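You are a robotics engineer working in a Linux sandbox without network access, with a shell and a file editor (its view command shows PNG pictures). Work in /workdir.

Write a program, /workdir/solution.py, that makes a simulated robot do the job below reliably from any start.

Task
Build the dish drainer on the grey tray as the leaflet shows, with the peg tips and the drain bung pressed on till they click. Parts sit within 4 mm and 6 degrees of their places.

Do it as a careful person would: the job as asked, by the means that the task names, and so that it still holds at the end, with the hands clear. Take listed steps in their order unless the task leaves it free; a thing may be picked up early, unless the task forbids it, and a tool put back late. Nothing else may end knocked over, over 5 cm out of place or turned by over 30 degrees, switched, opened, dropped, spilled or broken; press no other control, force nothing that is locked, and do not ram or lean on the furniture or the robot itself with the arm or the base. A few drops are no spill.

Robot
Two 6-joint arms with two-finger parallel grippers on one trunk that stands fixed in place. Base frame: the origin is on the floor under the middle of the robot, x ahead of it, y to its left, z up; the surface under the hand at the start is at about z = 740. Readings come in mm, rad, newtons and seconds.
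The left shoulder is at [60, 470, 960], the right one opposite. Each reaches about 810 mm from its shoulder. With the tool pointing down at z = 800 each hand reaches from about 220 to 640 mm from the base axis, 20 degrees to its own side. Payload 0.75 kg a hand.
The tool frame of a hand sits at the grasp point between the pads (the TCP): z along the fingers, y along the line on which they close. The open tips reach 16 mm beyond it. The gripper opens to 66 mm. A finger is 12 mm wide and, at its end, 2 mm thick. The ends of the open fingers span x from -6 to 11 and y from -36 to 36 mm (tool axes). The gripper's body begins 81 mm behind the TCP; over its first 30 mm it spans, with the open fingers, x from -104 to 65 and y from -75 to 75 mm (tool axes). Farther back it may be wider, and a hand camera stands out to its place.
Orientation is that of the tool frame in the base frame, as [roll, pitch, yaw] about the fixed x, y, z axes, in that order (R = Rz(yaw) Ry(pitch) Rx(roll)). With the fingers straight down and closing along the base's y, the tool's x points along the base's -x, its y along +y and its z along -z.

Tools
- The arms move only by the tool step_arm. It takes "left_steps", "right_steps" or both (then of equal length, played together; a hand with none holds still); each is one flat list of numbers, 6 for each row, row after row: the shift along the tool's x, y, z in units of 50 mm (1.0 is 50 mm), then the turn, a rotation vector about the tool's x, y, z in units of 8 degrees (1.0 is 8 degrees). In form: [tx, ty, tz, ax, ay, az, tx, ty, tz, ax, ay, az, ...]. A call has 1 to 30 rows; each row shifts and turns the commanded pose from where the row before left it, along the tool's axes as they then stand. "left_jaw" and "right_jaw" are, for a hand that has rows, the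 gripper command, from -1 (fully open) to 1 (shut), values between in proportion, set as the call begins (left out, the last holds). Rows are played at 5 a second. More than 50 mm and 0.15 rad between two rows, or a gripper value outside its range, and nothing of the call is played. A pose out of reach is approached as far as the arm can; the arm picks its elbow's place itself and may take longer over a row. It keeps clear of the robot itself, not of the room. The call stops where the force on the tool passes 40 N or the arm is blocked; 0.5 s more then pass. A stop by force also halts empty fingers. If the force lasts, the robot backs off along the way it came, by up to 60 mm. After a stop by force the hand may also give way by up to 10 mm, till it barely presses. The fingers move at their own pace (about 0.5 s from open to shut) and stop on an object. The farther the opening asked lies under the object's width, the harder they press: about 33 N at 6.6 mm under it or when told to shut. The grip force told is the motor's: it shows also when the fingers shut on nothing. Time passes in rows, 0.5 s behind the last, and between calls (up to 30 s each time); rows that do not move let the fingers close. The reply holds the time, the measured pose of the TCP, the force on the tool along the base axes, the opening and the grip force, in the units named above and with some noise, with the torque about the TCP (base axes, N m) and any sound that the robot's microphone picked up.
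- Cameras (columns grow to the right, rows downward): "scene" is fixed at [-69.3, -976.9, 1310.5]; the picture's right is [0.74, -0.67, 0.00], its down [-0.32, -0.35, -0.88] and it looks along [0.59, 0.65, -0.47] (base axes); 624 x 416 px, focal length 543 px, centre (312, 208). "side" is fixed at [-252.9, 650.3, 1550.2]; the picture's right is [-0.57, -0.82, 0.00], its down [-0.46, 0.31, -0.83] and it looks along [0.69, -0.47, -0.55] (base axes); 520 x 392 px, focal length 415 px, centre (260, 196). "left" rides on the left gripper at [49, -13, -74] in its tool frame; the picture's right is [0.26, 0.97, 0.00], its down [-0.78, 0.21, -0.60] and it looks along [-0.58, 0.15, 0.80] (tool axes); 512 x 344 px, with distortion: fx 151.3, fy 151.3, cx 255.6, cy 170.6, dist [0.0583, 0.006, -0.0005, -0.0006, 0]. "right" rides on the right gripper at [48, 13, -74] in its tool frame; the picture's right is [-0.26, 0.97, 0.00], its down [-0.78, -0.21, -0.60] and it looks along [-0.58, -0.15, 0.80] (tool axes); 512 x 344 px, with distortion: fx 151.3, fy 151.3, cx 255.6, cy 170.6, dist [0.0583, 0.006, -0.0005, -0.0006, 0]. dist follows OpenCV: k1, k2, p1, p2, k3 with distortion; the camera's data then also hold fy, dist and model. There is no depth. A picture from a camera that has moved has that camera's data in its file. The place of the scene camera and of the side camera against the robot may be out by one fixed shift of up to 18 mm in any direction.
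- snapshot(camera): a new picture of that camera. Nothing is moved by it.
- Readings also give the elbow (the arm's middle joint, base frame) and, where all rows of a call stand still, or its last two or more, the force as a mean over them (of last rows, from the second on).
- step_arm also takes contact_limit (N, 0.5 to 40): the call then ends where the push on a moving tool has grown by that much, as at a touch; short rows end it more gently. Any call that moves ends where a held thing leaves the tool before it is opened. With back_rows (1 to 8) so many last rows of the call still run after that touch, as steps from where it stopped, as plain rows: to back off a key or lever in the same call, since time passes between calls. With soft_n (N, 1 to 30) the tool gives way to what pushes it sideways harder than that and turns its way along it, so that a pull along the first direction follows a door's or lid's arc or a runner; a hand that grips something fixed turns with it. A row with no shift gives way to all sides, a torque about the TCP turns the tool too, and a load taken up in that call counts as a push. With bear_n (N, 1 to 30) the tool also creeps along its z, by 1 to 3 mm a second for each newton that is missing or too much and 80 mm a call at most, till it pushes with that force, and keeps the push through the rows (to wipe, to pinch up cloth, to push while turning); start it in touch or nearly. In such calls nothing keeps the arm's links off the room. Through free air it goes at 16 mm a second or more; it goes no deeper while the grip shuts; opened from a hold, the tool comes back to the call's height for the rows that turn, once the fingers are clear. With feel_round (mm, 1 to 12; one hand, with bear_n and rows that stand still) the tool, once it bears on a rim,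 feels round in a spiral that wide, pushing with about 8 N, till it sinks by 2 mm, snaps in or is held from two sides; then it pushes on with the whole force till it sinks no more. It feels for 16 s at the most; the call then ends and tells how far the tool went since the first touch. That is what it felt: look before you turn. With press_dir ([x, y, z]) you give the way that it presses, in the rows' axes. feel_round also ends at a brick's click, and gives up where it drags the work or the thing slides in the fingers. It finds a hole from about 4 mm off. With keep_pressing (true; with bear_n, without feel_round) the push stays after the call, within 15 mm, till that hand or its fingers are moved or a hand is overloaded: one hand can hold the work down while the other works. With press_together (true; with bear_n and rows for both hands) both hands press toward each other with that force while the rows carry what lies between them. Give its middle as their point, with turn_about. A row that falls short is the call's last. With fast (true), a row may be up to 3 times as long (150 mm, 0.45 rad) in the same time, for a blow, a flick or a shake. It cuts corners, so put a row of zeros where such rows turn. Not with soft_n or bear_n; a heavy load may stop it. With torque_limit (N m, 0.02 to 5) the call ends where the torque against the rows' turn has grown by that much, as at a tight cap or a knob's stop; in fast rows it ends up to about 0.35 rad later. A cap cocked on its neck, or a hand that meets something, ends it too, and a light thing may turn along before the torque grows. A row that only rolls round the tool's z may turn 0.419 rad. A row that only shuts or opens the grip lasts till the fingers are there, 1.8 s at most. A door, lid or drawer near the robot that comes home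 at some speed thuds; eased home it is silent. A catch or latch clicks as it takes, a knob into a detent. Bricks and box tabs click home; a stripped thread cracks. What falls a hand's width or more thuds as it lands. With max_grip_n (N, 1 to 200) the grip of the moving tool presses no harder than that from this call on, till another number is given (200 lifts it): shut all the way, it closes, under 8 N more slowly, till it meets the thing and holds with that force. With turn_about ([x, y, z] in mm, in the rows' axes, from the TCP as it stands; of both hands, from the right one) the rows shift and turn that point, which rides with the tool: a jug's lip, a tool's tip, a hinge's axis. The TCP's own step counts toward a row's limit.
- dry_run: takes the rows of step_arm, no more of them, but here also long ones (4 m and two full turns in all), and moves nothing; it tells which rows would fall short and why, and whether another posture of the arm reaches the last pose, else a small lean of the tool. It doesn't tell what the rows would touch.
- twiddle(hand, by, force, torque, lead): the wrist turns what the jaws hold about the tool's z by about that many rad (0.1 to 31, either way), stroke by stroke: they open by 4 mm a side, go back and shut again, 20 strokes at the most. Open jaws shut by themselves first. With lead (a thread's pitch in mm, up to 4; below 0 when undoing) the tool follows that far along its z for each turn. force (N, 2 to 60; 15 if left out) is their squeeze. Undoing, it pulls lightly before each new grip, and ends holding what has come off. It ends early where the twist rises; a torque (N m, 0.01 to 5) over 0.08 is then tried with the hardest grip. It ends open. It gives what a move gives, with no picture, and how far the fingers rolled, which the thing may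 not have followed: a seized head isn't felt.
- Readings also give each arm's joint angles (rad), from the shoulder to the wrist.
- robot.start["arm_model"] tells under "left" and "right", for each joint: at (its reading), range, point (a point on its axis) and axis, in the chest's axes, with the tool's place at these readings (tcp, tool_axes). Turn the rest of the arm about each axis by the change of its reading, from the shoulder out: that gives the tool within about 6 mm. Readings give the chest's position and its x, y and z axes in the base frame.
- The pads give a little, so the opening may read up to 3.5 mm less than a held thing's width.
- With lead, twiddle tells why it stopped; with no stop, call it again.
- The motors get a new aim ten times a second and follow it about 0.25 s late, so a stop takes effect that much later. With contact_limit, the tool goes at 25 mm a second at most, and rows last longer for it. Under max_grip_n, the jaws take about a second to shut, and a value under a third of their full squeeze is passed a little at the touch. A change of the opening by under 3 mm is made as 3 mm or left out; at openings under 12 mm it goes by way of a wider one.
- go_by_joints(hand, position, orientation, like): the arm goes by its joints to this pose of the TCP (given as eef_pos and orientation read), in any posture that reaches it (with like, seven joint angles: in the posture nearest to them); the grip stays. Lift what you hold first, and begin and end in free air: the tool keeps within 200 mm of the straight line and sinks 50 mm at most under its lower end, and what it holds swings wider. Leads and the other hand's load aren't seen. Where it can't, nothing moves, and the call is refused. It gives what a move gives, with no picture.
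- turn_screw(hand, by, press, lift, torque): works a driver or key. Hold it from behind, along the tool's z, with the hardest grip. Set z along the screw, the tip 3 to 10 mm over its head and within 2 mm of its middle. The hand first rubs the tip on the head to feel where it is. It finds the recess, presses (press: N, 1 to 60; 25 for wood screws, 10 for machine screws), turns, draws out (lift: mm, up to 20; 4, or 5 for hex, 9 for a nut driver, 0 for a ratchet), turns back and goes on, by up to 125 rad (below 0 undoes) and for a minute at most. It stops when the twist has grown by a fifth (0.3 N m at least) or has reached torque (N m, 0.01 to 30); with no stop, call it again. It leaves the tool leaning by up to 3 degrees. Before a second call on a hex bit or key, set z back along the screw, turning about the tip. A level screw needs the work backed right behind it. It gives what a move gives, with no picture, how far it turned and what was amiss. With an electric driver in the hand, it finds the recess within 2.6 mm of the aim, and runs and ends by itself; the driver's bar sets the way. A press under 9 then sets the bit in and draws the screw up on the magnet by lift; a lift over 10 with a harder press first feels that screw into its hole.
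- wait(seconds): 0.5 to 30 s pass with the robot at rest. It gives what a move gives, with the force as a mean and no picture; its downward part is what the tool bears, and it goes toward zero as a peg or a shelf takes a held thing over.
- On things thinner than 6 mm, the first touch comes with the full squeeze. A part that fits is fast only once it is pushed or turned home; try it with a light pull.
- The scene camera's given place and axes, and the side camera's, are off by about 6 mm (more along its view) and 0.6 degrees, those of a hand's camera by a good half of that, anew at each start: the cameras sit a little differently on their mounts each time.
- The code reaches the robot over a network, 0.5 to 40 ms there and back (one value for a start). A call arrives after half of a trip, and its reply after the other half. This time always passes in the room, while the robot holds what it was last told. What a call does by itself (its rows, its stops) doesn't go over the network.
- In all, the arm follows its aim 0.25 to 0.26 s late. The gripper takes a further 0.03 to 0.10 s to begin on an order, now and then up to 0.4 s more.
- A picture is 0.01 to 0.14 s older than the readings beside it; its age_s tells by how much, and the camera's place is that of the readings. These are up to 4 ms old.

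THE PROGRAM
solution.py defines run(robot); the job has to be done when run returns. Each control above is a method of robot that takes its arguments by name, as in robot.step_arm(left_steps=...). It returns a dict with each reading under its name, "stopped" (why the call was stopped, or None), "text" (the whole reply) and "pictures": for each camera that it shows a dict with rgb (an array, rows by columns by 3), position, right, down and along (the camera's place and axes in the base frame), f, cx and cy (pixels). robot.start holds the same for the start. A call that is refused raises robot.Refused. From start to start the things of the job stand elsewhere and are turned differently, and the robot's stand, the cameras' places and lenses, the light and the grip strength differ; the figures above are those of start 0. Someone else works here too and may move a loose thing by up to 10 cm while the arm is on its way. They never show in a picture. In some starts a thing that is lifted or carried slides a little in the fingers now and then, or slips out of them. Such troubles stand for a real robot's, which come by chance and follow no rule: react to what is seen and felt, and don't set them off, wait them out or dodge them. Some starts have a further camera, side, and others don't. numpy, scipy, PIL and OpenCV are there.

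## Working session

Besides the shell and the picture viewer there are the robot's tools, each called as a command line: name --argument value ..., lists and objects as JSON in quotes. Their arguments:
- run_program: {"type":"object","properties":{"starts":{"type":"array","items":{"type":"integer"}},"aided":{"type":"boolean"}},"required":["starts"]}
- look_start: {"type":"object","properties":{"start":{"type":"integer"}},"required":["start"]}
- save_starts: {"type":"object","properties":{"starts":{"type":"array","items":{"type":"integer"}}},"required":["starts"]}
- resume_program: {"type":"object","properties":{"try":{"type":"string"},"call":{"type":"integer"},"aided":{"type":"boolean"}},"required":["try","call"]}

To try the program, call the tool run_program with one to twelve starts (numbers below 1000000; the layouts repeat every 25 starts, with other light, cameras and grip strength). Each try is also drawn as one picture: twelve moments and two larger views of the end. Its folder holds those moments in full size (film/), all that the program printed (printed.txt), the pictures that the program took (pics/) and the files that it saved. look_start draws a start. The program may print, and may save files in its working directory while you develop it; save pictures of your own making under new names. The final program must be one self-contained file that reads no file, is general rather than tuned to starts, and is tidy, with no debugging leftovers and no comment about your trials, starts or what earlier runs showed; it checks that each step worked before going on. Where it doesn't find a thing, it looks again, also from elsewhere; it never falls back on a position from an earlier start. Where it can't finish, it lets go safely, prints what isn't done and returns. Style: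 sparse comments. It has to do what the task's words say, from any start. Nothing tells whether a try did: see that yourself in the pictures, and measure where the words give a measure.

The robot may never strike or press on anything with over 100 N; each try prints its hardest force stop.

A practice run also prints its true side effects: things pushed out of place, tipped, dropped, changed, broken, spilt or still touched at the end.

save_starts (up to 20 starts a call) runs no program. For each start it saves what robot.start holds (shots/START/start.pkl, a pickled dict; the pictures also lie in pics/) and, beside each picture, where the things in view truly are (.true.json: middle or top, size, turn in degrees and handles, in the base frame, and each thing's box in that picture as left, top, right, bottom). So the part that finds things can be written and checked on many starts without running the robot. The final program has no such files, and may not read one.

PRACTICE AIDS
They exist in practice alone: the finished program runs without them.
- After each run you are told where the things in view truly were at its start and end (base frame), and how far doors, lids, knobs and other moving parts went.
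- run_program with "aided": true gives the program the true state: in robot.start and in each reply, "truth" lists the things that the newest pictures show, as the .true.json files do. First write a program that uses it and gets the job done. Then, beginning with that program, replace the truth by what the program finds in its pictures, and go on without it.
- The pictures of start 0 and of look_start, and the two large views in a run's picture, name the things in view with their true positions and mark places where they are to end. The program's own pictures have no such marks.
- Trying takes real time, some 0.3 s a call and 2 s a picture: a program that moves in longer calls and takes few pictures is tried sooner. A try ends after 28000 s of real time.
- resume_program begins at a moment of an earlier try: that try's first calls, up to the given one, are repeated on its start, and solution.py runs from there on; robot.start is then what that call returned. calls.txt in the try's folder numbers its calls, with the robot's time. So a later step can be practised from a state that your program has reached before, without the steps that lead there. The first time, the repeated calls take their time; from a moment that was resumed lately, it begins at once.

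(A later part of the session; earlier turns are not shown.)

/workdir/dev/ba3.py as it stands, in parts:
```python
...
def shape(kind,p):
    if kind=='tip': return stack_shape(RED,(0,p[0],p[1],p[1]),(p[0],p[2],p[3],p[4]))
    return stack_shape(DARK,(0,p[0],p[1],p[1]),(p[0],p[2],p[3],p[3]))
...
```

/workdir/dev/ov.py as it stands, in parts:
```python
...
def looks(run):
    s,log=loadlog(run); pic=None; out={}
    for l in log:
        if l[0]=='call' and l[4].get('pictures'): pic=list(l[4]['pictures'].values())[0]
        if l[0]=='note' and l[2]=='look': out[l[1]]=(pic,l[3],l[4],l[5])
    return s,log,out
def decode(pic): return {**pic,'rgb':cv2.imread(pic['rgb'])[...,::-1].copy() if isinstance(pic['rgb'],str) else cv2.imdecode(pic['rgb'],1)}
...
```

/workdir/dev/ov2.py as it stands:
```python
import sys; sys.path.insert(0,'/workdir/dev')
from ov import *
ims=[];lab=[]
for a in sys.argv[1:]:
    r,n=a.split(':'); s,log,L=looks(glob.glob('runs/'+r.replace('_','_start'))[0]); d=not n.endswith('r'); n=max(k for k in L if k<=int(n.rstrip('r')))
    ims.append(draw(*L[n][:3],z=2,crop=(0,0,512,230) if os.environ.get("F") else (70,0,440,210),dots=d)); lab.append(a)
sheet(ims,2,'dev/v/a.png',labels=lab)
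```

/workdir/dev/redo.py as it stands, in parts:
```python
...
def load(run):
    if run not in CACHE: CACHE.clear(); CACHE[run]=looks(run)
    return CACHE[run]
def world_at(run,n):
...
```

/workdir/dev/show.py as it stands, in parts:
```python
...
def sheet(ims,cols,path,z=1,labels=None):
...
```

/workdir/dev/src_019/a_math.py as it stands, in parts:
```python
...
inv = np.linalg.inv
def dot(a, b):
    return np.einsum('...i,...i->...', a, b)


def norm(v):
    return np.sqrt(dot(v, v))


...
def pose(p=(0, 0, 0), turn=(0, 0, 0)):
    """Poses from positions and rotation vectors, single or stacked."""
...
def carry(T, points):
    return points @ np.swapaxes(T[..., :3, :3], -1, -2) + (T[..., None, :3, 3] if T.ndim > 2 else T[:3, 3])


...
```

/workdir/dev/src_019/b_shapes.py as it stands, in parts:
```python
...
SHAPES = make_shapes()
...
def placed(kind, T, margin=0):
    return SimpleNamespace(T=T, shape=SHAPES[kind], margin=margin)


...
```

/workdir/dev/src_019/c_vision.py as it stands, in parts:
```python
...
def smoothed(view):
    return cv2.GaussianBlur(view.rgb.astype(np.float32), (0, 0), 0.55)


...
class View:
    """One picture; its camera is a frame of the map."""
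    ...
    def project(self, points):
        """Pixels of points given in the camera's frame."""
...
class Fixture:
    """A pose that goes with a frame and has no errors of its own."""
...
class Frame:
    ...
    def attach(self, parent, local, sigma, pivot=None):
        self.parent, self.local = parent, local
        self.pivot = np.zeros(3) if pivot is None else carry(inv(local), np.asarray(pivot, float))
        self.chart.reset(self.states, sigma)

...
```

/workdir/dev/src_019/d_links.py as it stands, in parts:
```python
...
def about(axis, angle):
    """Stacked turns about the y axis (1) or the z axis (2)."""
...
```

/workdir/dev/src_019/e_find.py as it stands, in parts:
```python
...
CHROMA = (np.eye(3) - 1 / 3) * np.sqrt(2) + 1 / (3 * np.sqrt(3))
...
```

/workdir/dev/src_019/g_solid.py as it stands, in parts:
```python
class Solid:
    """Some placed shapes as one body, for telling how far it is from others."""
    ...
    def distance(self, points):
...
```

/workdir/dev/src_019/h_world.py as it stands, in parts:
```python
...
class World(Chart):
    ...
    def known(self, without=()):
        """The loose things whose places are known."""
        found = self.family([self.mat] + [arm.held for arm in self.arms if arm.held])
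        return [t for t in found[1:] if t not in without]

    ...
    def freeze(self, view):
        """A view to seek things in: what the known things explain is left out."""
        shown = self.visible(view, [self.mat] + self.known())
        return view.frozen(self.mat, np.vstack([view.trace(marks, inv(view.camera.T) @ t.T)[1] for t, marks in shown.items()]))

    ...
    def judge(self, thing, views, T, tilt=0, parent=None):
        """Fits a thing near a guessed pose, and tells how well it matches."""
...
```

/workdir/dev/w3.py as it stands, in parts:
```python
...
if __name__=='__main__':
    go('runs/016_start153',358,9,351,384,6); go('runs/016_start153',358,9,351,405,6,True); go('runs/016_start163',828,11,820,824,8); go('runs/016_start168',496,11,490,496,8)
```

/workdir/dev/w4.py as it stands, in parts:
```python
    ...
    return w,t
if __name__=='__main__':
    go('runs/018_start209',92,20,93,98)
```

View /workdir/dev/v/a.png

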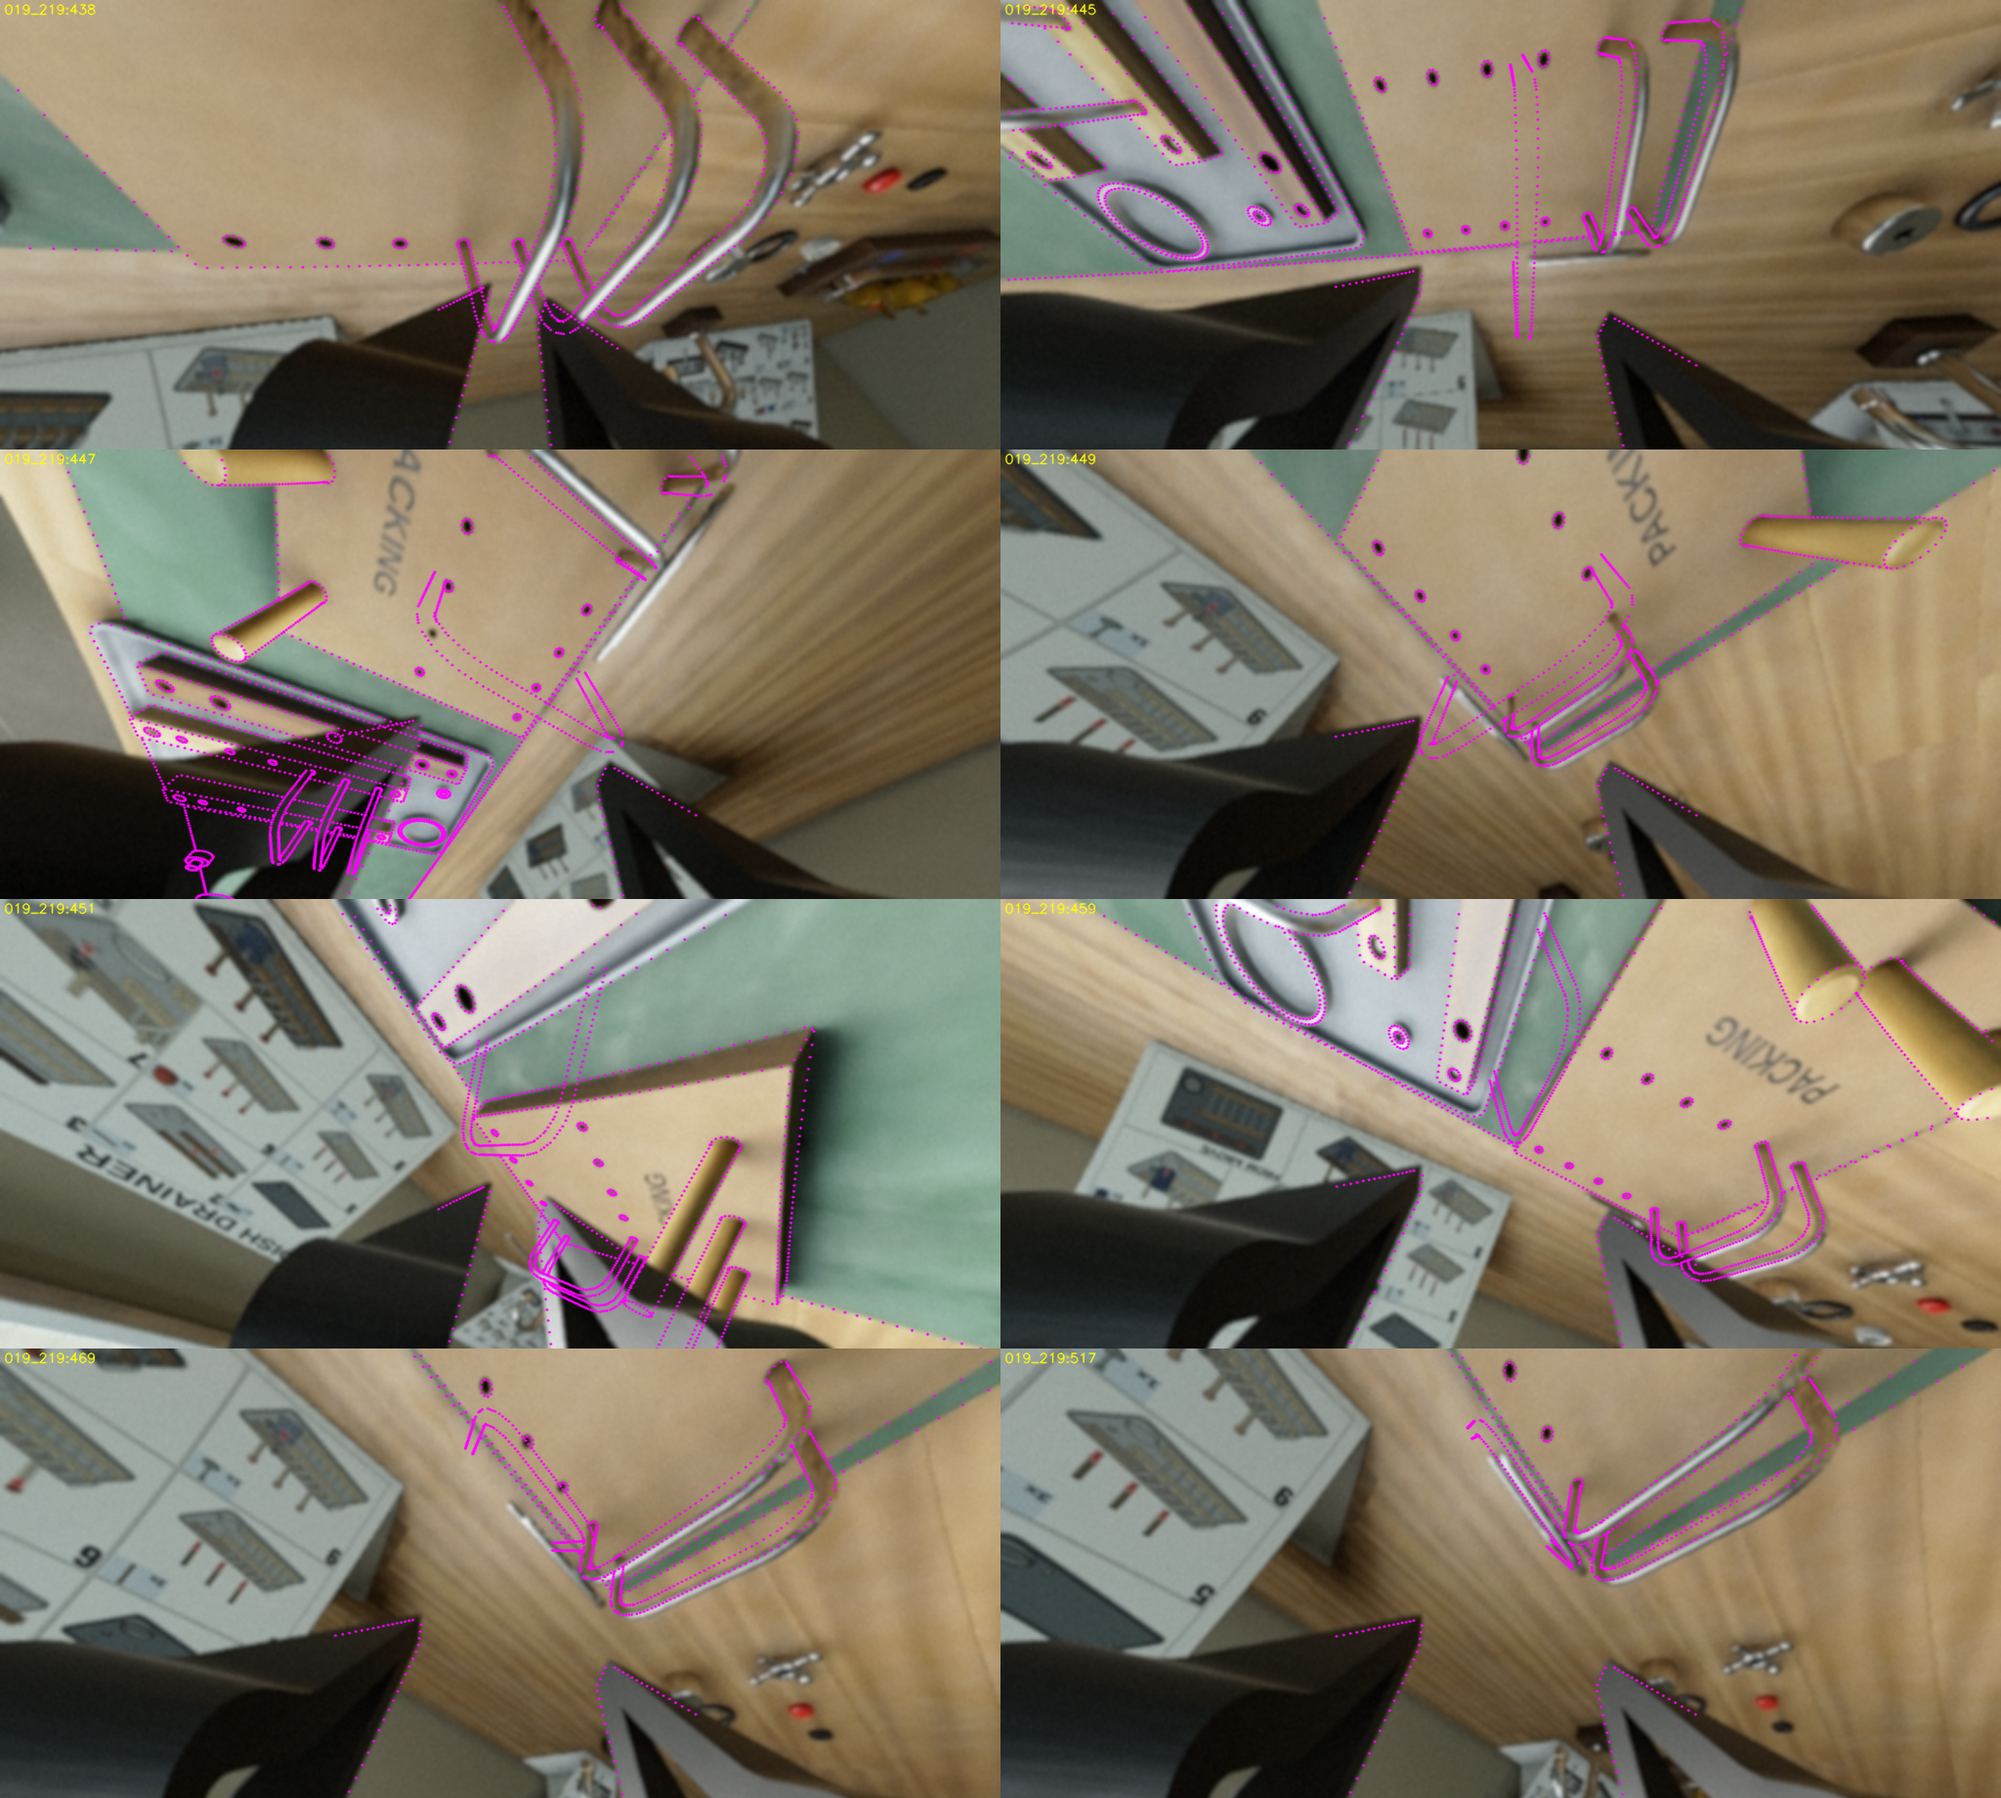

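```bash
cd /workdir; F=1 python dev/ov2.py 019_223:299 019_223:301 019_223:303 019_223:312 019_223:316 019_223:318 019_223:329 019_223:333; python - <<'EOF'
import cv2
a=cv2.imread('/workdir/dev/v/a.png'); cv2.imwrite('/workdir/dev/v/a.png',cv2.resize(a,None,fx=.8,fy=.8,interpolation=cv2.INTER_AREA))
EOF
ls runs/019_start223/film
```

```text
00_0s.png
01_31s.png
02_105s.png
03_205s.png
04_291s.png
05_418s.png
06_607s.png
07_883s.png
08_1220s.png
09_1541s.png
10_1810s.png
11_2028s.png
```

View /workdir/dev/v/a.png

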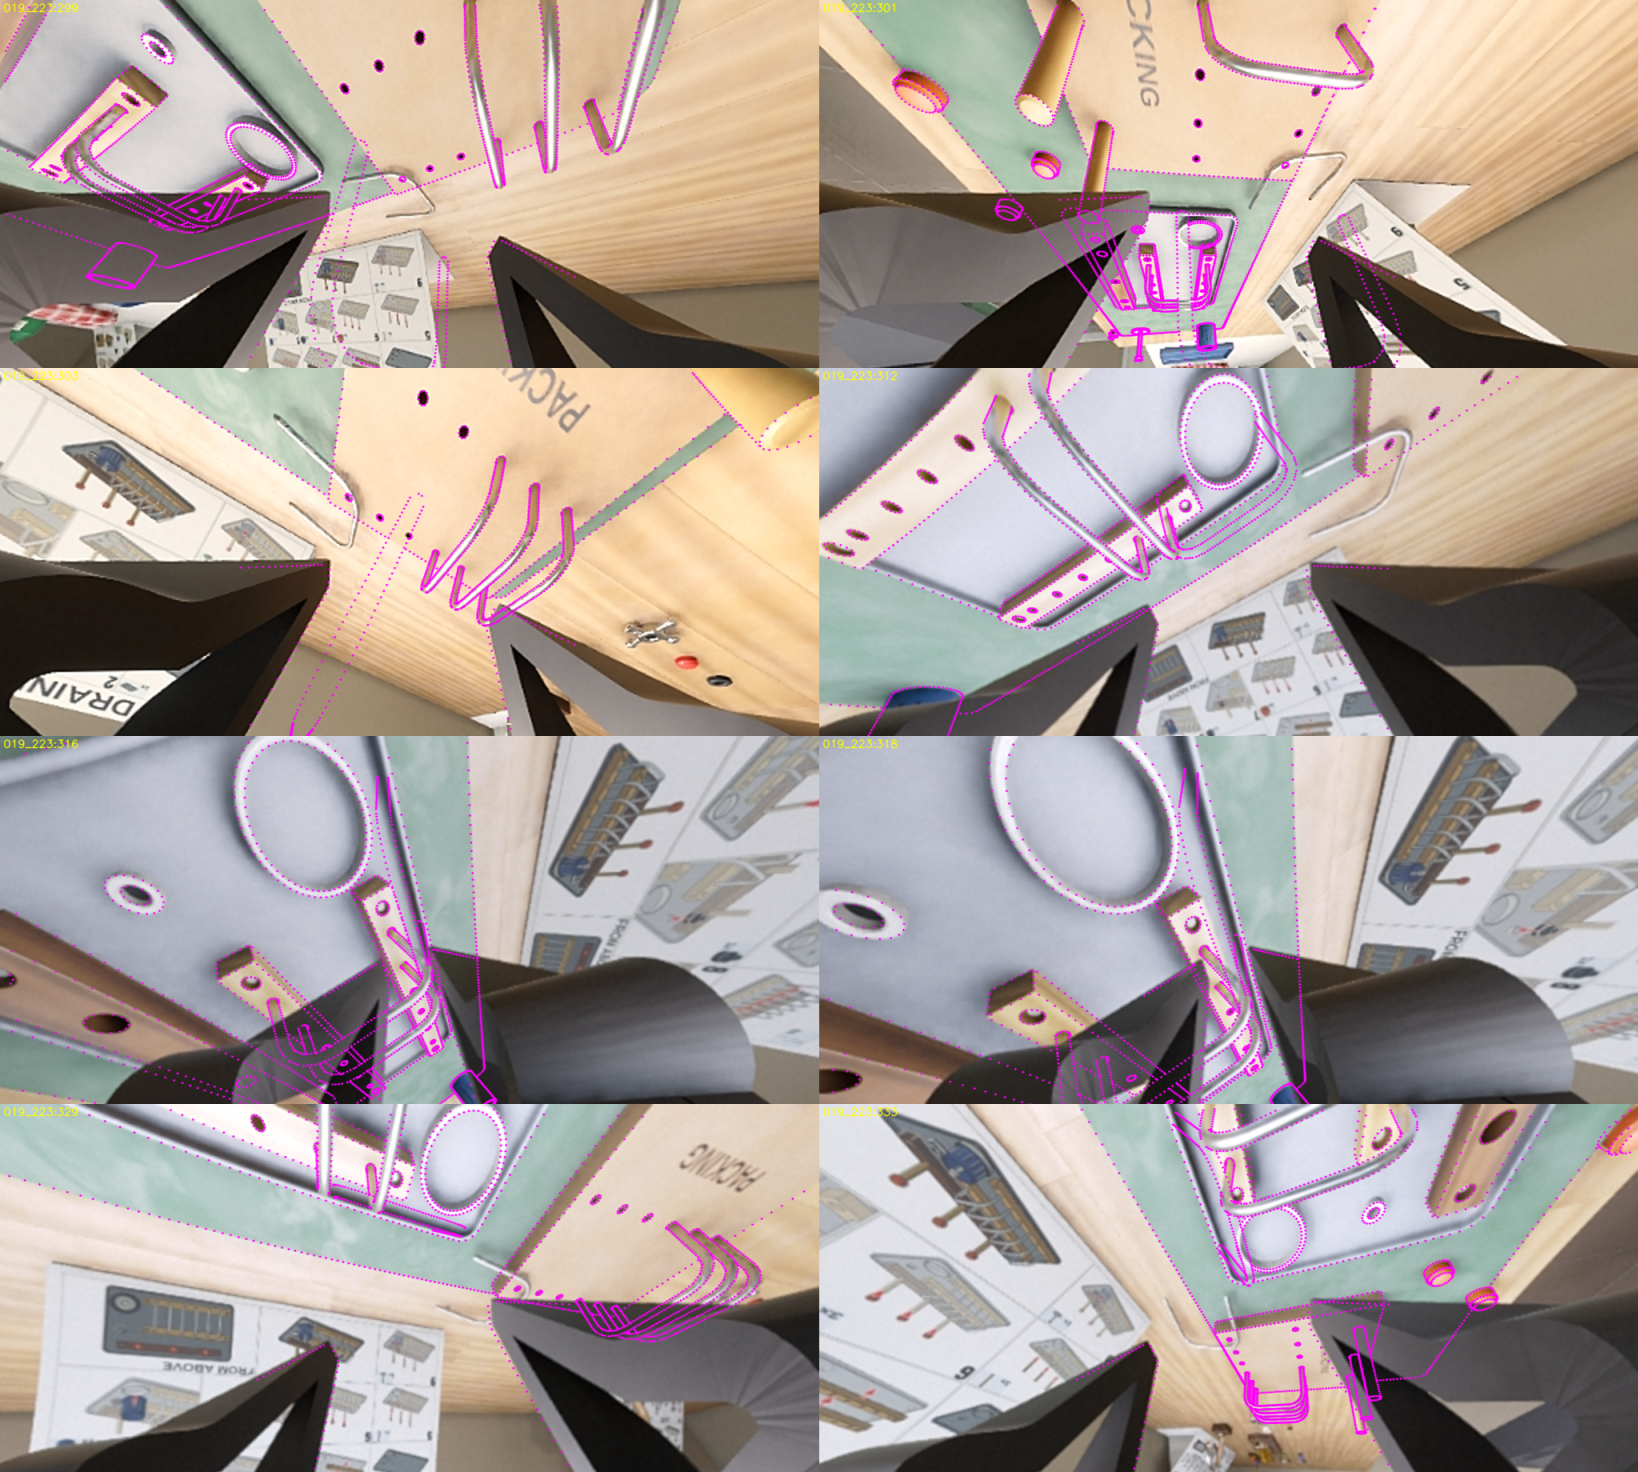

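View /workdir/runs/019_start223/film.png

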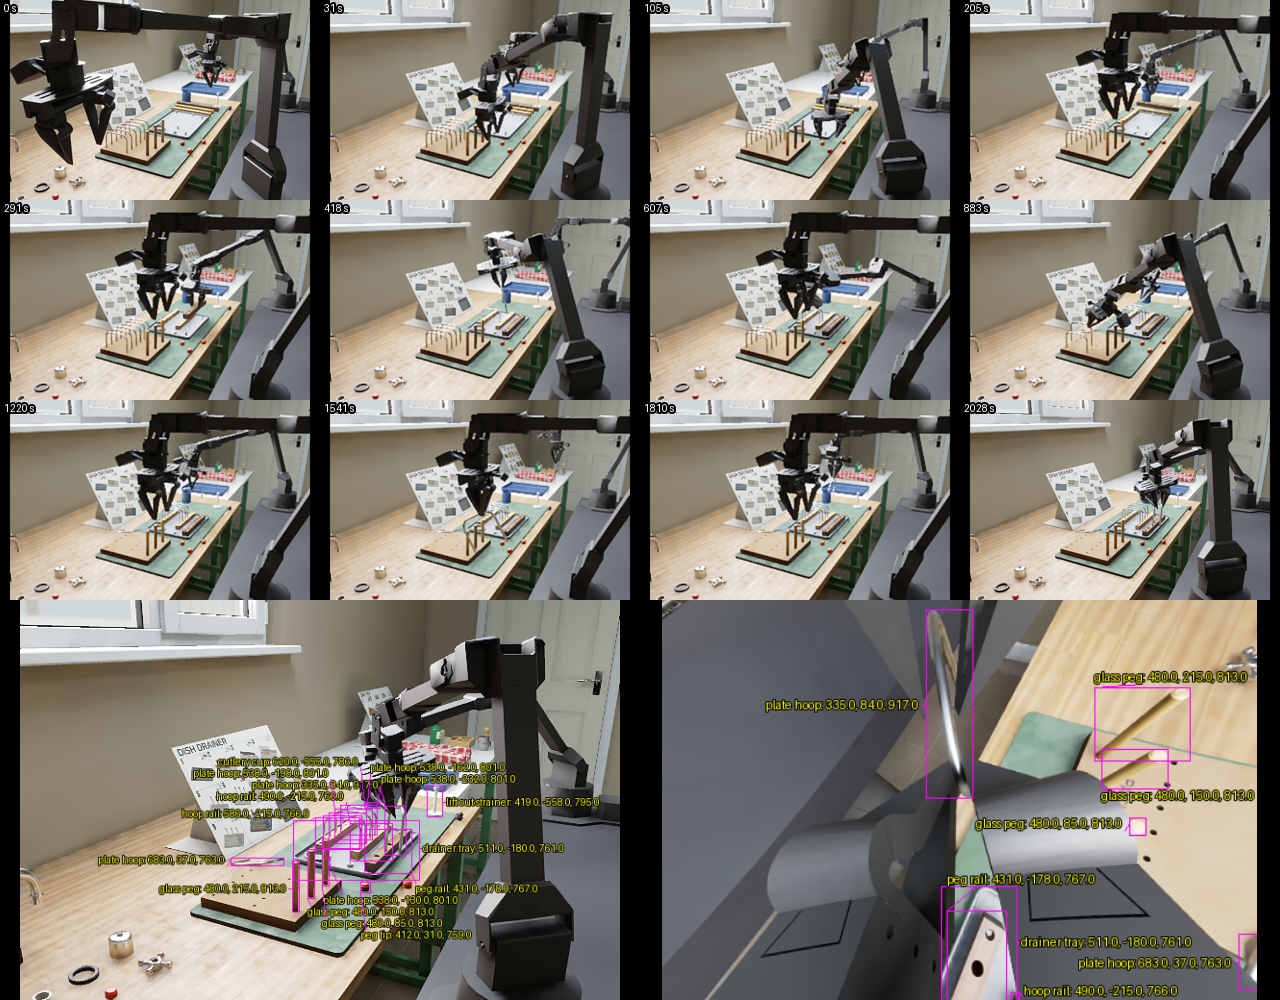

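```bash
cd /workdir; python - <<'EOF'
import pickle,glob
for f in sorted(glob.glob('runs/01[3-9]_start*/log.pkl')):
    s,log=pickle.load(open(f,'rb'))
    C={l[1]:l for l in log if l[0]=='call'}
    o=[(l[1],l[3].replace('the ','').replace(' slipped out',''),'S' if 'left the tool' in str(C[l[1]][4].get('stopped')) else '', [round(x) for x in C[l[1]][4].get(('left' if 'left_steps' in C[l[1]][3] else 'right')+'_eef_pos',[])]) for l in log if l[0]=='note' and l[2]=='setback' and 'slipped' in l[3]]
    if o: print(f[5:-8],o)
EOF
F=1 python dev/ov2.py 019_219:491r 019_219:493r 019_219:495r 019_219:503r 019_219:505r 019_219:507r;  python - <<'EOF'
import cv2
a=cv2.imread('/workdir/dev/v/a.png'); cv2.imwrite('/workdir/dev/v/a.png',cv2.resize(a,None,fx=.75,fy=.75,interpolation=cv2.INTER_AREA))
EOF
```

```text
013_start96 [(1161, 'peg', 'S', [348, -16, 982])]
014_start108 [(431, 'hoop', '', [324, -40, 961])]
014_start112 [(70, 'hoop rail', 'S', [431, -495, 862]), (91, 'hoop rail', 'S', [436, -231, 861])]
015_start143 [(801, 'bung', 'S', [505, -373, 908])]
016_start153 [(180, 'peg rail', 'S', [509, -584, 805]), (350, 'hoop', 'S', [537, 68, 929]), (505, 'hoop', 'S', [534, -105, 808])]
016_start158 [(66, 'hoop rail', 'S', [473, -419, 802])]
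016_start163 [(209, 'peg rail', 'S', [439, -118, 806])]
016_start168 [(68, 'hoop rail', 'S', [480, -502, 892]), (488, 'hoop', '', [333, 6, 1019])]
017_start182 [(612, 'tip', 'S', [434, -70, 798])]
017_start196 [(257, 'hoop', 'S', [453, -64, 939])]
018_start211 [(185, 'peg rail', 'S', [551, -436, 806])]
019_start219 [(441, 'hoop', 'S', [563, 201, 936])]
019_start223 [(295, 'hoop', 'S', [538, 117, 991])]
```

View /workdir/dev/v/a.png

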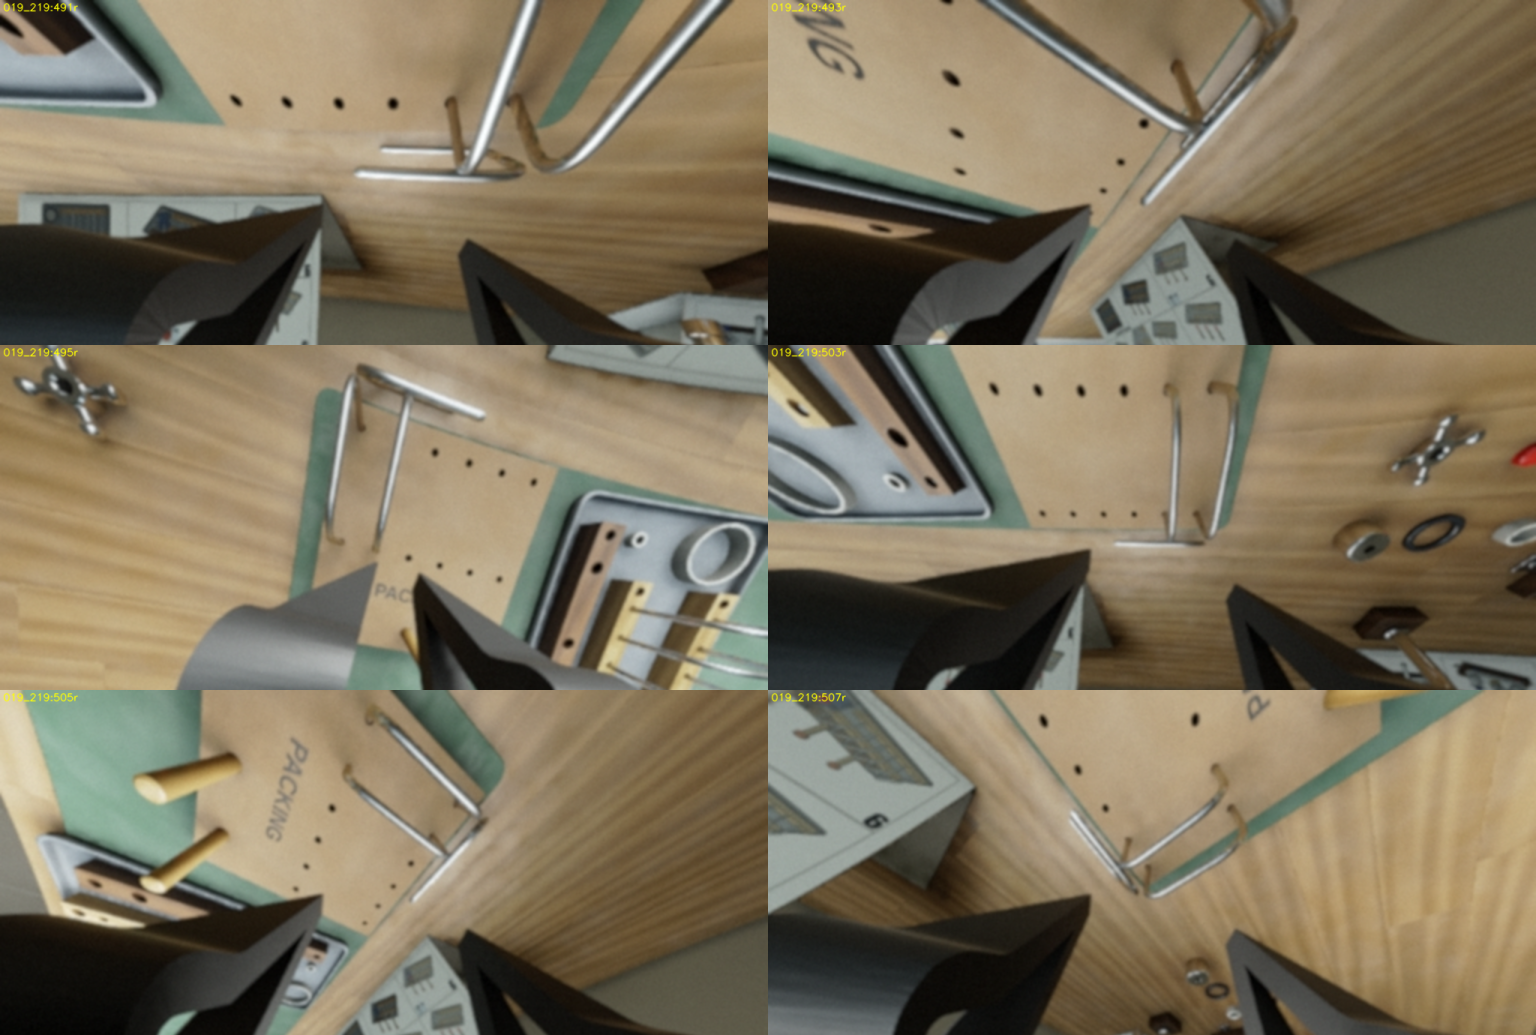

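```bash
cd /workdir; cat dev/src/g_solid.py; sed -n 1,20p dev/src/d_links.py; for r in 016_start153:345:420 016_start163:815:850 016_start168:485:520 017_start196:255:300; do IFS=: read a b c <<<$r; echo == $a; W=130 bash dev/n.sh runs/$a $b $c setback find | head -8; done; python - <<'EOF'
import sys; sys.path.insert(0,'dev')
from ov import *
for r,a,b in (('019_start219',441,520),('019_start223',295,365),('017_start196',257,280),('016_start153',350,410),('016_start163',815,830),('016_start168',488,500)):
    s,log,L=looks('runs/'+r); print(r,[f"{n}{L[n][1][0]}" for n in L if a<=n<=b])
EOF
```

```text
class Solid:
    """Some placed shapes as one body, for telling how far it is from others."""

    def __init__(self, things):
        rods, planes, probes = [np.zeros((0, 7))], [], [np.zeros((0, 4))]
        for thing in things:
            T, shape = thing.T, thing.shape
            rods.append(np.c_[carry(T, shape.rods[:, :3]), carry(T, shape.rods[:, 3:6]), shape.rods[:, 6]])
            planes += [hull @ inv(T) for hull in shape.hulls]
            probes.append(np.c_[carry(T, shape.probes[:, :3]), shape.probes[:, 3]])
        rods, self.probes = np.vstack(rods), np.vstack(probes).astype(np.float32)
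        self.centres, self.radii = ((rods[:, :3] + rods[:, 3:6]) / 2).astype(np.float32), rods[:, 6].astype(np.float32)
        self.halves, self.axes = norm(rods[:, :3] - self.centres).astype(np.float32), unit(rods[:, :3] - self.centres).astype(np.float32)
        self.planes = np.vstack(planes + [[0, 0, 0, 999]]).astype(np.float32)
        self.firsts = np.cumsum([0] + [len(hull) for hull in planes])

    def distance(self, points):
        points = points.astype(np.float32)
        result = np.maximum.reduceat(self.planes[:, :3] @ points.T + self.planes[:, 3:], self.firsts).min(0)
        if len(self.radii):
            along = points @ self.axes.T - dot(self.centres, self.axes)
            square = dot(points, points)[:, None] - 2 * points @ self.centres.T + dot(self.centres, self.centres) - along ** 2
            result = np.minimum(result, np.maximum(np.sqrt(np.abs(square)) - self.radii, np.abs(along) - self.halves).min(1))
        return result

    def gap(self, other, T):
        """The distance to another solid that is carried by T."""
        theirs, ours = carry(T, other.probes[:, :3]), self.probes
        ours = ours[((ours[:, :3] > theirs.min(0) - 30) & (ours[:, :3] < theirs.max(0) + 30)).all(1)]
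        return min((self.distance(theirs) - other.probes[:, 3]).min(),
                   (other.distance(carry(inv(T), ours[:, :3])) - ours[:, 3]).min(initial=99))
JOINTS = [0, 1, 3, 4, 5, 6]


def about(axis, angle):
    """Stacked turns about the y axis (1) or the z axis (2)."""
    T = np.zeros(np.shape(angle) + (4, 4)) + np.eye(4)
    i, j = (axis + 1) % 3, (axis + 2) % 3
    T[..., i, i] = T[..., j, j] = np.cos(angle)
    T[..., j, i] = np.sin(angle)
    T[..., i, j] = -T[..., j, i]
    return T


def read_pose(reply, hand):
    return pose(reply[hand + '_eef_pos'], Rotation.from_euler('xyz', reply[hand + '_orientation']).as_rotvec())


class Links:
    """An arm's geometry. Its joints turn about z, y, y, z, y and z."""

== 016_start153
350 setback the hoop slipped out
358 find hoop 9 0.69 T[469.9,-19.8,753.8]z[-0.06,-1.0,0.03] 3
363 find hoop 9 0.40 T[421.1,-186.5,753.9]z[0.01,1.0,-0.0] 2
363 find hoop 9 0.43 T[422.1,-189.7,753.9]z[0.01,1.0,-0.01] 5
367 find hoop 9 0.45 T[424.3,-196.2,756.0]z[0.01,1.0,0.07] 2
367 find hoop 9 0.56 T[424.6,-196.4,756.0]z[0.0,1.0,0.07] 7
371 find hoop 9 0.61 T[424.8,-196.2,756.0]z[0.0,1.0,0.07] 2
405 find hoop 9 0.67 T[534.1,-189.3,753.9]z[-0.02,1.0,-0.0] 25
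== 016_start163
824 find hoop 11 0.76 T[242.5,-217.1,778.7]z[1.0,-0.09,0.04] 3
828 find hoop 11 0.93 T[242.3,-217.1,778.8]z[1.0,-0.09,0.04] 2
828 setback no hoop can be brought there
836 find hoop 11 0.96 T[242.4,-216.6,778.7]z[0.99,-0.1,0.04] 3
836 setback no hoop can be brought there
844 find hoop 11 1.12 T[242.3,-216.8,778.9]z[0.99,-0.1,0.04] 3
844 setback no hoop can be brought there
== 016_start168
488 setback the hoop slipped out
496 find hoop 11 0.98 T[346.0,9.9,756.1]z[0.71,0.7,0.0] 3
498 setback the tip is not where it was
506 find tip 21 0.44 T[264.1,158.8,752.1]z[0.02,-0.96,0.27] 3
510 find tip 21 0.37 T[252.9,163.0,754.3]z[0.99,0.06,0.15] 2
510 find tip 21 0.39 T[252.8,162.9,754.3]z[0.99,0.05,0.15] 5
514 find tip 21 0.40 T[278.0,173.7,752.9]z[-1.0,0.0,-0.05] 2
514 find tip 21 0.32 T[265.6,163.7,758.6]z[-0.91,-0.03,-0.42] 7
== 017_start196
257 setback the hoop slipped out
266 find hoop 7 0.88 T[485.5,-75.3,754.9]z[-0.26,-0.04,0.96] 3
280 setback the grip missed the hoop
288 find hoop 7 0.89 T[469.2,-75.4,773.0]z[-0.23,-0.97,0.03] 3
019_start219 ['445l', '447l', '449l', '451l', '455l', '457l', '459l', '461l', '465l', '467l', '469l', '471l', '475l', '477l', '479l', '482r', '484r', '486r', '488r', '491l', '493l', '495l', '497l', '503l', '505l', '507l', '509l', '513l', '515l', '517l', '520l']
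019_start223 ['299l', '301l', '303l', '306r', '308r', '310r', '312r', '314r', '316r', '318r', '329r', '331r', '333r', '335r', '337r', '341r', '343r', '345r', '348r', '350r', '354r', '356r', '358r', '360r', '362r', '364l']
017_start196 ['262r', '264r', '266r', '268r', '270r', '272r', '275r']
016_start153 ['354l', '356l', '358l', '361r', '363r', '365r', '367r', '369r', '371r', '373l', '376l', '378l', '380l', '382l', '384l', '386r', '388r', '391r', '393r', '395r', '397r', '399r', '401r', '403r', '405r', '408r', '410r']
016_start163 ['816r', '818r', '820r', '822r', '824r', '826r', '828r']
016_start168 ['492l', '494l', '496l', '498l']
```

```bash
cd /workdir; cat > dev/r1.py <<'EOF'
from redo import *
os.chdir('/workdir')
def ridges(view, half):
    """From 0 to 1 at each pixel: how much it is like the middle of a line of that half width."""
    soft = cv2.GaussianBlur(np.log(smoothed(view) + 40) @ CHROMA.astype(np.float32), (0, 0), 0.4 * half)
    grid = np.float32(np.dstack(np.meshgrid(*map(np.arange, soft.shape[1::-1]))))
    def at(image, shift): return cv2.remap(image, grid + np.float32(shift), None, cv2.INTER_LINEAR, borderMode=cv2.BORDER_REPLICATE)
    best = 0
    for way in about(2, np.arange(8) * np.pi / 8)[:, :2, :2].transpose(0,2,1):
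        a, b = (soft - at(soft, side * (1.3*half + 1) * way[0]) for side in (1, -1))
        ridge = np.sqrt(np.maximum(dot(a, b), 0))
        best = np.maximum(best, np.minimum(at(ridge, way[1] * (half+1)), at(ridge, -way[1] * (half+1)))/2+ridge/2)
    return best ** 2 / (best ** 2 + K ** 2)
K=.07
class Lines:
    def __init__(s, views, low, high, radius, others, cell=3):
        s.low, s.cell = low, cell
        grid = np.moveaxis(np.mgrid[low[0]:high[0]:cell, low[1]:high[1]:cell, low[2]:high[2]:cell], 0, -1).astype(np.float32)
        points = grid.reshape(len(grid), -1, 3)
        total, weights = np.zeros((2,) + points.shape[:2], np.float32)
        for view in views:
            seen = carry(inv(view.camera.T).astype(np.float32), points)
            pixels, half = view.project(seen).astype(np.float32), radius * view.focal[0] / np.maximum(seen[..., 2], 1)
            weight = cv2.remap(view.clear, pixels, None, cv2.INTER_NEAREST) * (seen[..., 2] > 40) * np.minimum(half / 2, 1) ** 2
            for size in (1.2, 2.1, 3.7, 6.4):
                total += weight * np.maximum(1 - np.abs(np.log(half.clip(1.2, 6.4) / size)) / 0.56, 0) * cv2.remap(ridges(view, size), pixels, None, cv2.INTER_LINEAR) ** P
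            weights += weight
        s.field = ((total / (weights + W0)) ** (1/P)).reshape(grid.shape[:3]).astype(np.float32)
        bright = s.field > 0.15
        s.field[bright] *= others.distance(grid[bright]).clip(0, 4) / 4 
        s.grid = grid
    def seek(s, kind, count, random):
        from scipy import ndimage
        line = SHAPES[kind].probes[SHAPES[kind].probes[:, 3] > 0][::2, :3].astype(np.float32); line0=line.mean(0); line = line - line0
        def score(T, field):
            cells = ((carry(np.float32(T), line) - s.low) / s.cell + .5).astype(int).clip(0, np.array(field.shape) - 1)
            return field[cells[..., 0], cells[..., 1], cells[..., 2]].mean(-1)
        wide = ndimage.gaussian_filter(ndimage.maximum_filter(s.field, 3), 1)
        share = s.field.ravel().astype(float) ** 6
        n=300000
        T = pose(turn=Rotation.random(n, random_state=random).as_rotvec())
        T[:, :3, 3] = s.grid.reshape(-1, 3)[random.choice(len(share), n, p=share / share.sum())] - dot(T[:, :3, :3], line[random.integers(len(line), size=n)][:, None])
        T = T[np.argsort(-score(T, wide))[:4000]]
        for field, step, keep in ((wide, 5, 2000), (wide, 2.5, 1000), (s.field, 2, 500), (s.field, 1, 500)):
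            values = score(T, field)
            for _ in range(25):
                moves = random.normal(size=(2, len(T), 3)) * step * random.random((len(T), 1))
                tried = T @ pose(moves[0], moves[1] / 40)
                new = score(tried, field)
                T[new > values], values = tried[new > values], np.maximum(new, values)
            order = np.argsort(-values)[:keep]; T, values = T[order], values[order]
        found = []
        for v, t in zip(values, T):
            if len(found) < count and all(np.sort(norm(carry(t, line)[:, None] - carry(o@pose(line0), line)).min(1))[-4] > 8 for _, o in found): found.append((v, t @ pose(-line0)))
        return found
P=.5; W0=.3
def views2(run,ns,w):
    L=load(run)[2]; out=[]
    for n in ns:
        pic,hand,st,_=L[n]; mat=[T for k,T,_,_ in st['things'] if k=='mat'][0]; C=w.mat.T@inv(mat)
        v=View(decode(pic),Fixture(w.mat,C@st['arms'][hand]['camera'])); v.size=np.array([512,344]); i=0 if hand=='left' else 2
        v.fingers=[SimpleNamespace(kind=k,T=C@T,margin=1.5,shape=SHAPES[k]) for k,T,_,_ in st['things'][i:i+2]]; out.append(w.freeze(v))
    return out
def setup(run,n,i,ns,n0=None):
    w=world_at(run,n); w.handled={'hoop','peg'}; t=w.things[i]; t.lost=True
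    for arm in w.arms: arm.held=None
    t.attach(w.mat,inv(w.mat.T)@t.T,[1]*6)
    return w,t,views2(run,ns,w)
CASES=[('runs/019_start219',449,9,[445,447,449],(563,201)),('runs/019_start219',449,9,[445,447,449,491,493,495],(563,201)),
 ('runs/019_start223',303,8,[299,301,303],(560,100)),('runs/019_start223',303,8,[299,301,303,310,312,333],(560,100)),
 ('runs/016_start153',358,9,[354,356,358],(537,68)),('runs/016_start163',824,11,[820,822,824],(260,-200)),('runs/016_start168',496,11,[492,494,496],(333,6)),
 ('runs/017_start196',266,7,[262,264,266],(453,-64))]
if __name__=='__main__':
    ims=[]
    for run,n,i,ns,p in CASES:
        w,t,V=setup(run,n,i,ns); t0=time.time(); z=w.mat.T[2,3]
        others=Solid(w.known([t])+[placed('room',w.mat.T)]+[placed('rim',w.tray.T)])
        m=Lines(V,np.r_[np.subtract(p,200),z-10],np.r_[np.add(p,200),z+130],3,others); t1=time.time()
        F=m.seek('hoop',5,w.random); t2=time.time()
        print(run,len(V),f'{t1-t0:.0f}+{t2-t1:.0f}s')
        im=cv2.cvtColor((m.field.max(2)*300).clip(0,255).astype(np.uint8),cv2.COLOR_GRAY2RGB); im=cv2.resize(im,None,fx=3,fy=3)
        for k,(v,T) in enumerate(F):
            q=w.judge(t,V,T,.04); print(f'   {v:.2f} j{q:.2f}',carry(T,t.shape.middle).round(),T[:3,2],T[:3,0])
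            if k==0:
                for u in carry(T,t.shape.probes[::2,:3]): cv2.circle(im,(int(u[1]-m.low[1]+1),int(u[0]-m.low[0]+1)),1,(255,0,0),-1)
        ims.append(im)
    sheet(ims,4,'dev/v/a.png')
EOF
python dev/r1.py
```

```text
runs/019_start219 3 6+6s
   0.55 j0.67 [633. 235. 800.] [ 0.05  0.99 -0.12] [ 0.46 -0.13 -0.88]
   0.55 j0.59 [639. 240. 788.] [ 0.03  1.   -0.07] [ 0.46 -0.07 -0.88]
   0.54 j0.84 [627. 245. 811.] [ 0.06 -1.   -0.05] [-0.47 -0.07  0.88]
   0.54 j0.66 [633. 247. 799.] [-0.03 -1.    0.08] [-0.47  0.08  0.88]
   0.54 j0.90 [633. 248. 800.] [ 0.12 -0.96 -0.24] [-0.45 -0.27  0.85]
runs/019_start219 6 8+7s
   0.61 j0.51 [637. 241. 791.] [-0.02  1.    0.02] [ 0.47  0.02 -0.88]
   0.57 j0.49 [636. 234. 792.] [ 0.05  0.99 -0.09] [ 0.46 -0.11 -0.88]
   0.55 j0.85 [594.  -6. 815.] [ 0.35  0.29 -0.89] [ 0.12 -0.96 -0.26]
   0.55 j0.68 [636. 236. 792.] [-0.02 -1.    0.05] [ 0.47 -0.06 -0.88]
   0.55 j0.71 [631. 238. 800.] [0.03 1.   0.04] [-0.49 -0.02  0.87]
runs/019_start223 3 5+6s
   0.45 j0.93 [667.  39. 773.] [0.05 0.97 0.25] [ 0.97  0.01 -0.23]
   0.44 j0.47 [684. -52. 927.] [-0.01 -0.04  1.  ] [ 0.83 -0.56 -0.01]
   0.44 j0.51 [679. -50. 908.] [-0.79  0.6  -0.11] [-0.08  0.07  0.99]
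   0.44 j0.56 [ 696. -109.  839.] [ 0.73  0.29 -0.62] [-0.24  0.96  0.17]
   0.43 j0.46 [685. -54. 904.] [ 0.03 -0.13 -0.99] [ 0.82 -0.56  0.1 ]
runs/019_start223 6 8+7s
   0.68 j0.44 [ 574. -122.  817.] [-0.02  1.    0.06] [-0.53 -0.06  0.85]
   0.67 j0.59 [ 575. -132.  815.] [-0.    1.   -0.01] [-0.54  0.    0.84]
   0.65 j0.46 [ 565. -136.  829.] [-0.53  0.03  0.85] [-0.02 -1.    0.02]
   0.65 j0.68 [ 573. -124.  818.] [-0.51 -0.23  0.83] [-0.12  0.97  0.19]
   0.64 j0.60 [ 569. -129.  824.] [-0.51  0.06  0.86] [-0.03 -1.    0.06]
runs/016_start153 3 4+7s
   0.48 j1.20 [471. -59. 792.] [0.99 0.13 0.1 ] [ 0.17 -0.78 -0.6 ]
   0.48 j0.58 [520. 235. 919.] [-0.    0.02 -1.  ] [0.08 1.   0.02]
   0.47 j1.16 [479. -61. 790.] [ 0.99 -0.09 -0.09] [-0.13 -0.79 -0.61]
   0.47 j0.58 [ 665. -157.  832.] [ 0.89 -0.07 -0.44] [ 0.06  1.   -0.04]
   0.47 j0.55 [ 663. -159.  834.] [ 0.84  0.21 -0.5 ] [ 0.2  -0.98 -0.08]
runs/016_start163 3 4+7s
   0.61 j0.42 [ 482. -304.  909.] [ 0.   -0.02 -1.  ] [ 0.98 -0.18  0.01]
   0.60 j0.39 [ 492. -309.  911.] [-0.01 -0.06 -1.  ] [-1.    0.06  0.01]
   0.60 j0.43 [ 479. -308.  915.] [-1.    0.04 -0.08] [-0.08  0.09  0.99]
   0.60 j0.42 [ 485. -309.  913.] [-0.14 -0.01 -0.99] [ 0.99 -0.06 -0.14]
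   0.60 j0.43 [ 491. -305.  908.] [ 0.02  0.03 -1.  ] [1.   0.01 0.02]
runs/016_start168 3 4+7s
   0.66 j1.07 [378.  40. 760.] [ 0.72  0.7  -0.05] [-0.7   0.72 -0.  ]
   0.62 j1.02 [375.  38. 762.] [0.68 0.73 0.08] [-0.73  0.68 -0.04]
   0.61 j0.83 [378.  41. 765.] [ 0.73  0.67 -0.16] [-0.68  0.74 -0.01]
   0.59 j0.41 [564. -32. 914.] [-0.02 -0.03 -1.  ] [ 1.   -0.1  -0.02]
   0.58 j0.46 [558. -33. 915.] [ 0.02 -0.01 -1.  ] [ 1.   -0.02  0.02]
runs/017_start196 3 7+8s
   0.54 j0.64 [ 575. -130.  928.] [ 0.04 -0.01 -1.  ] [-0.11  0.99 -0.01]
   0.53 j0.56 [ 575. -129.  916.] [-0.02  0.12 -0.99] [ 0.09 -0.99 -0.12]
   0.51 j0.54 [ 630. -184.  899.] [-0.84  0.14 -0.52] [ 0.5  -0.15 -0.85]
   0.51 j0.58 [ 576. -138.  910.] [ 0.07 -0.2  -0.98] [ 0.1  -0.97  0.2 ]
   0.50 j0.51 [ 688. -196.  907.] [-1.   -0.01  0.01] [-0.02  0.22 -0.98]
```

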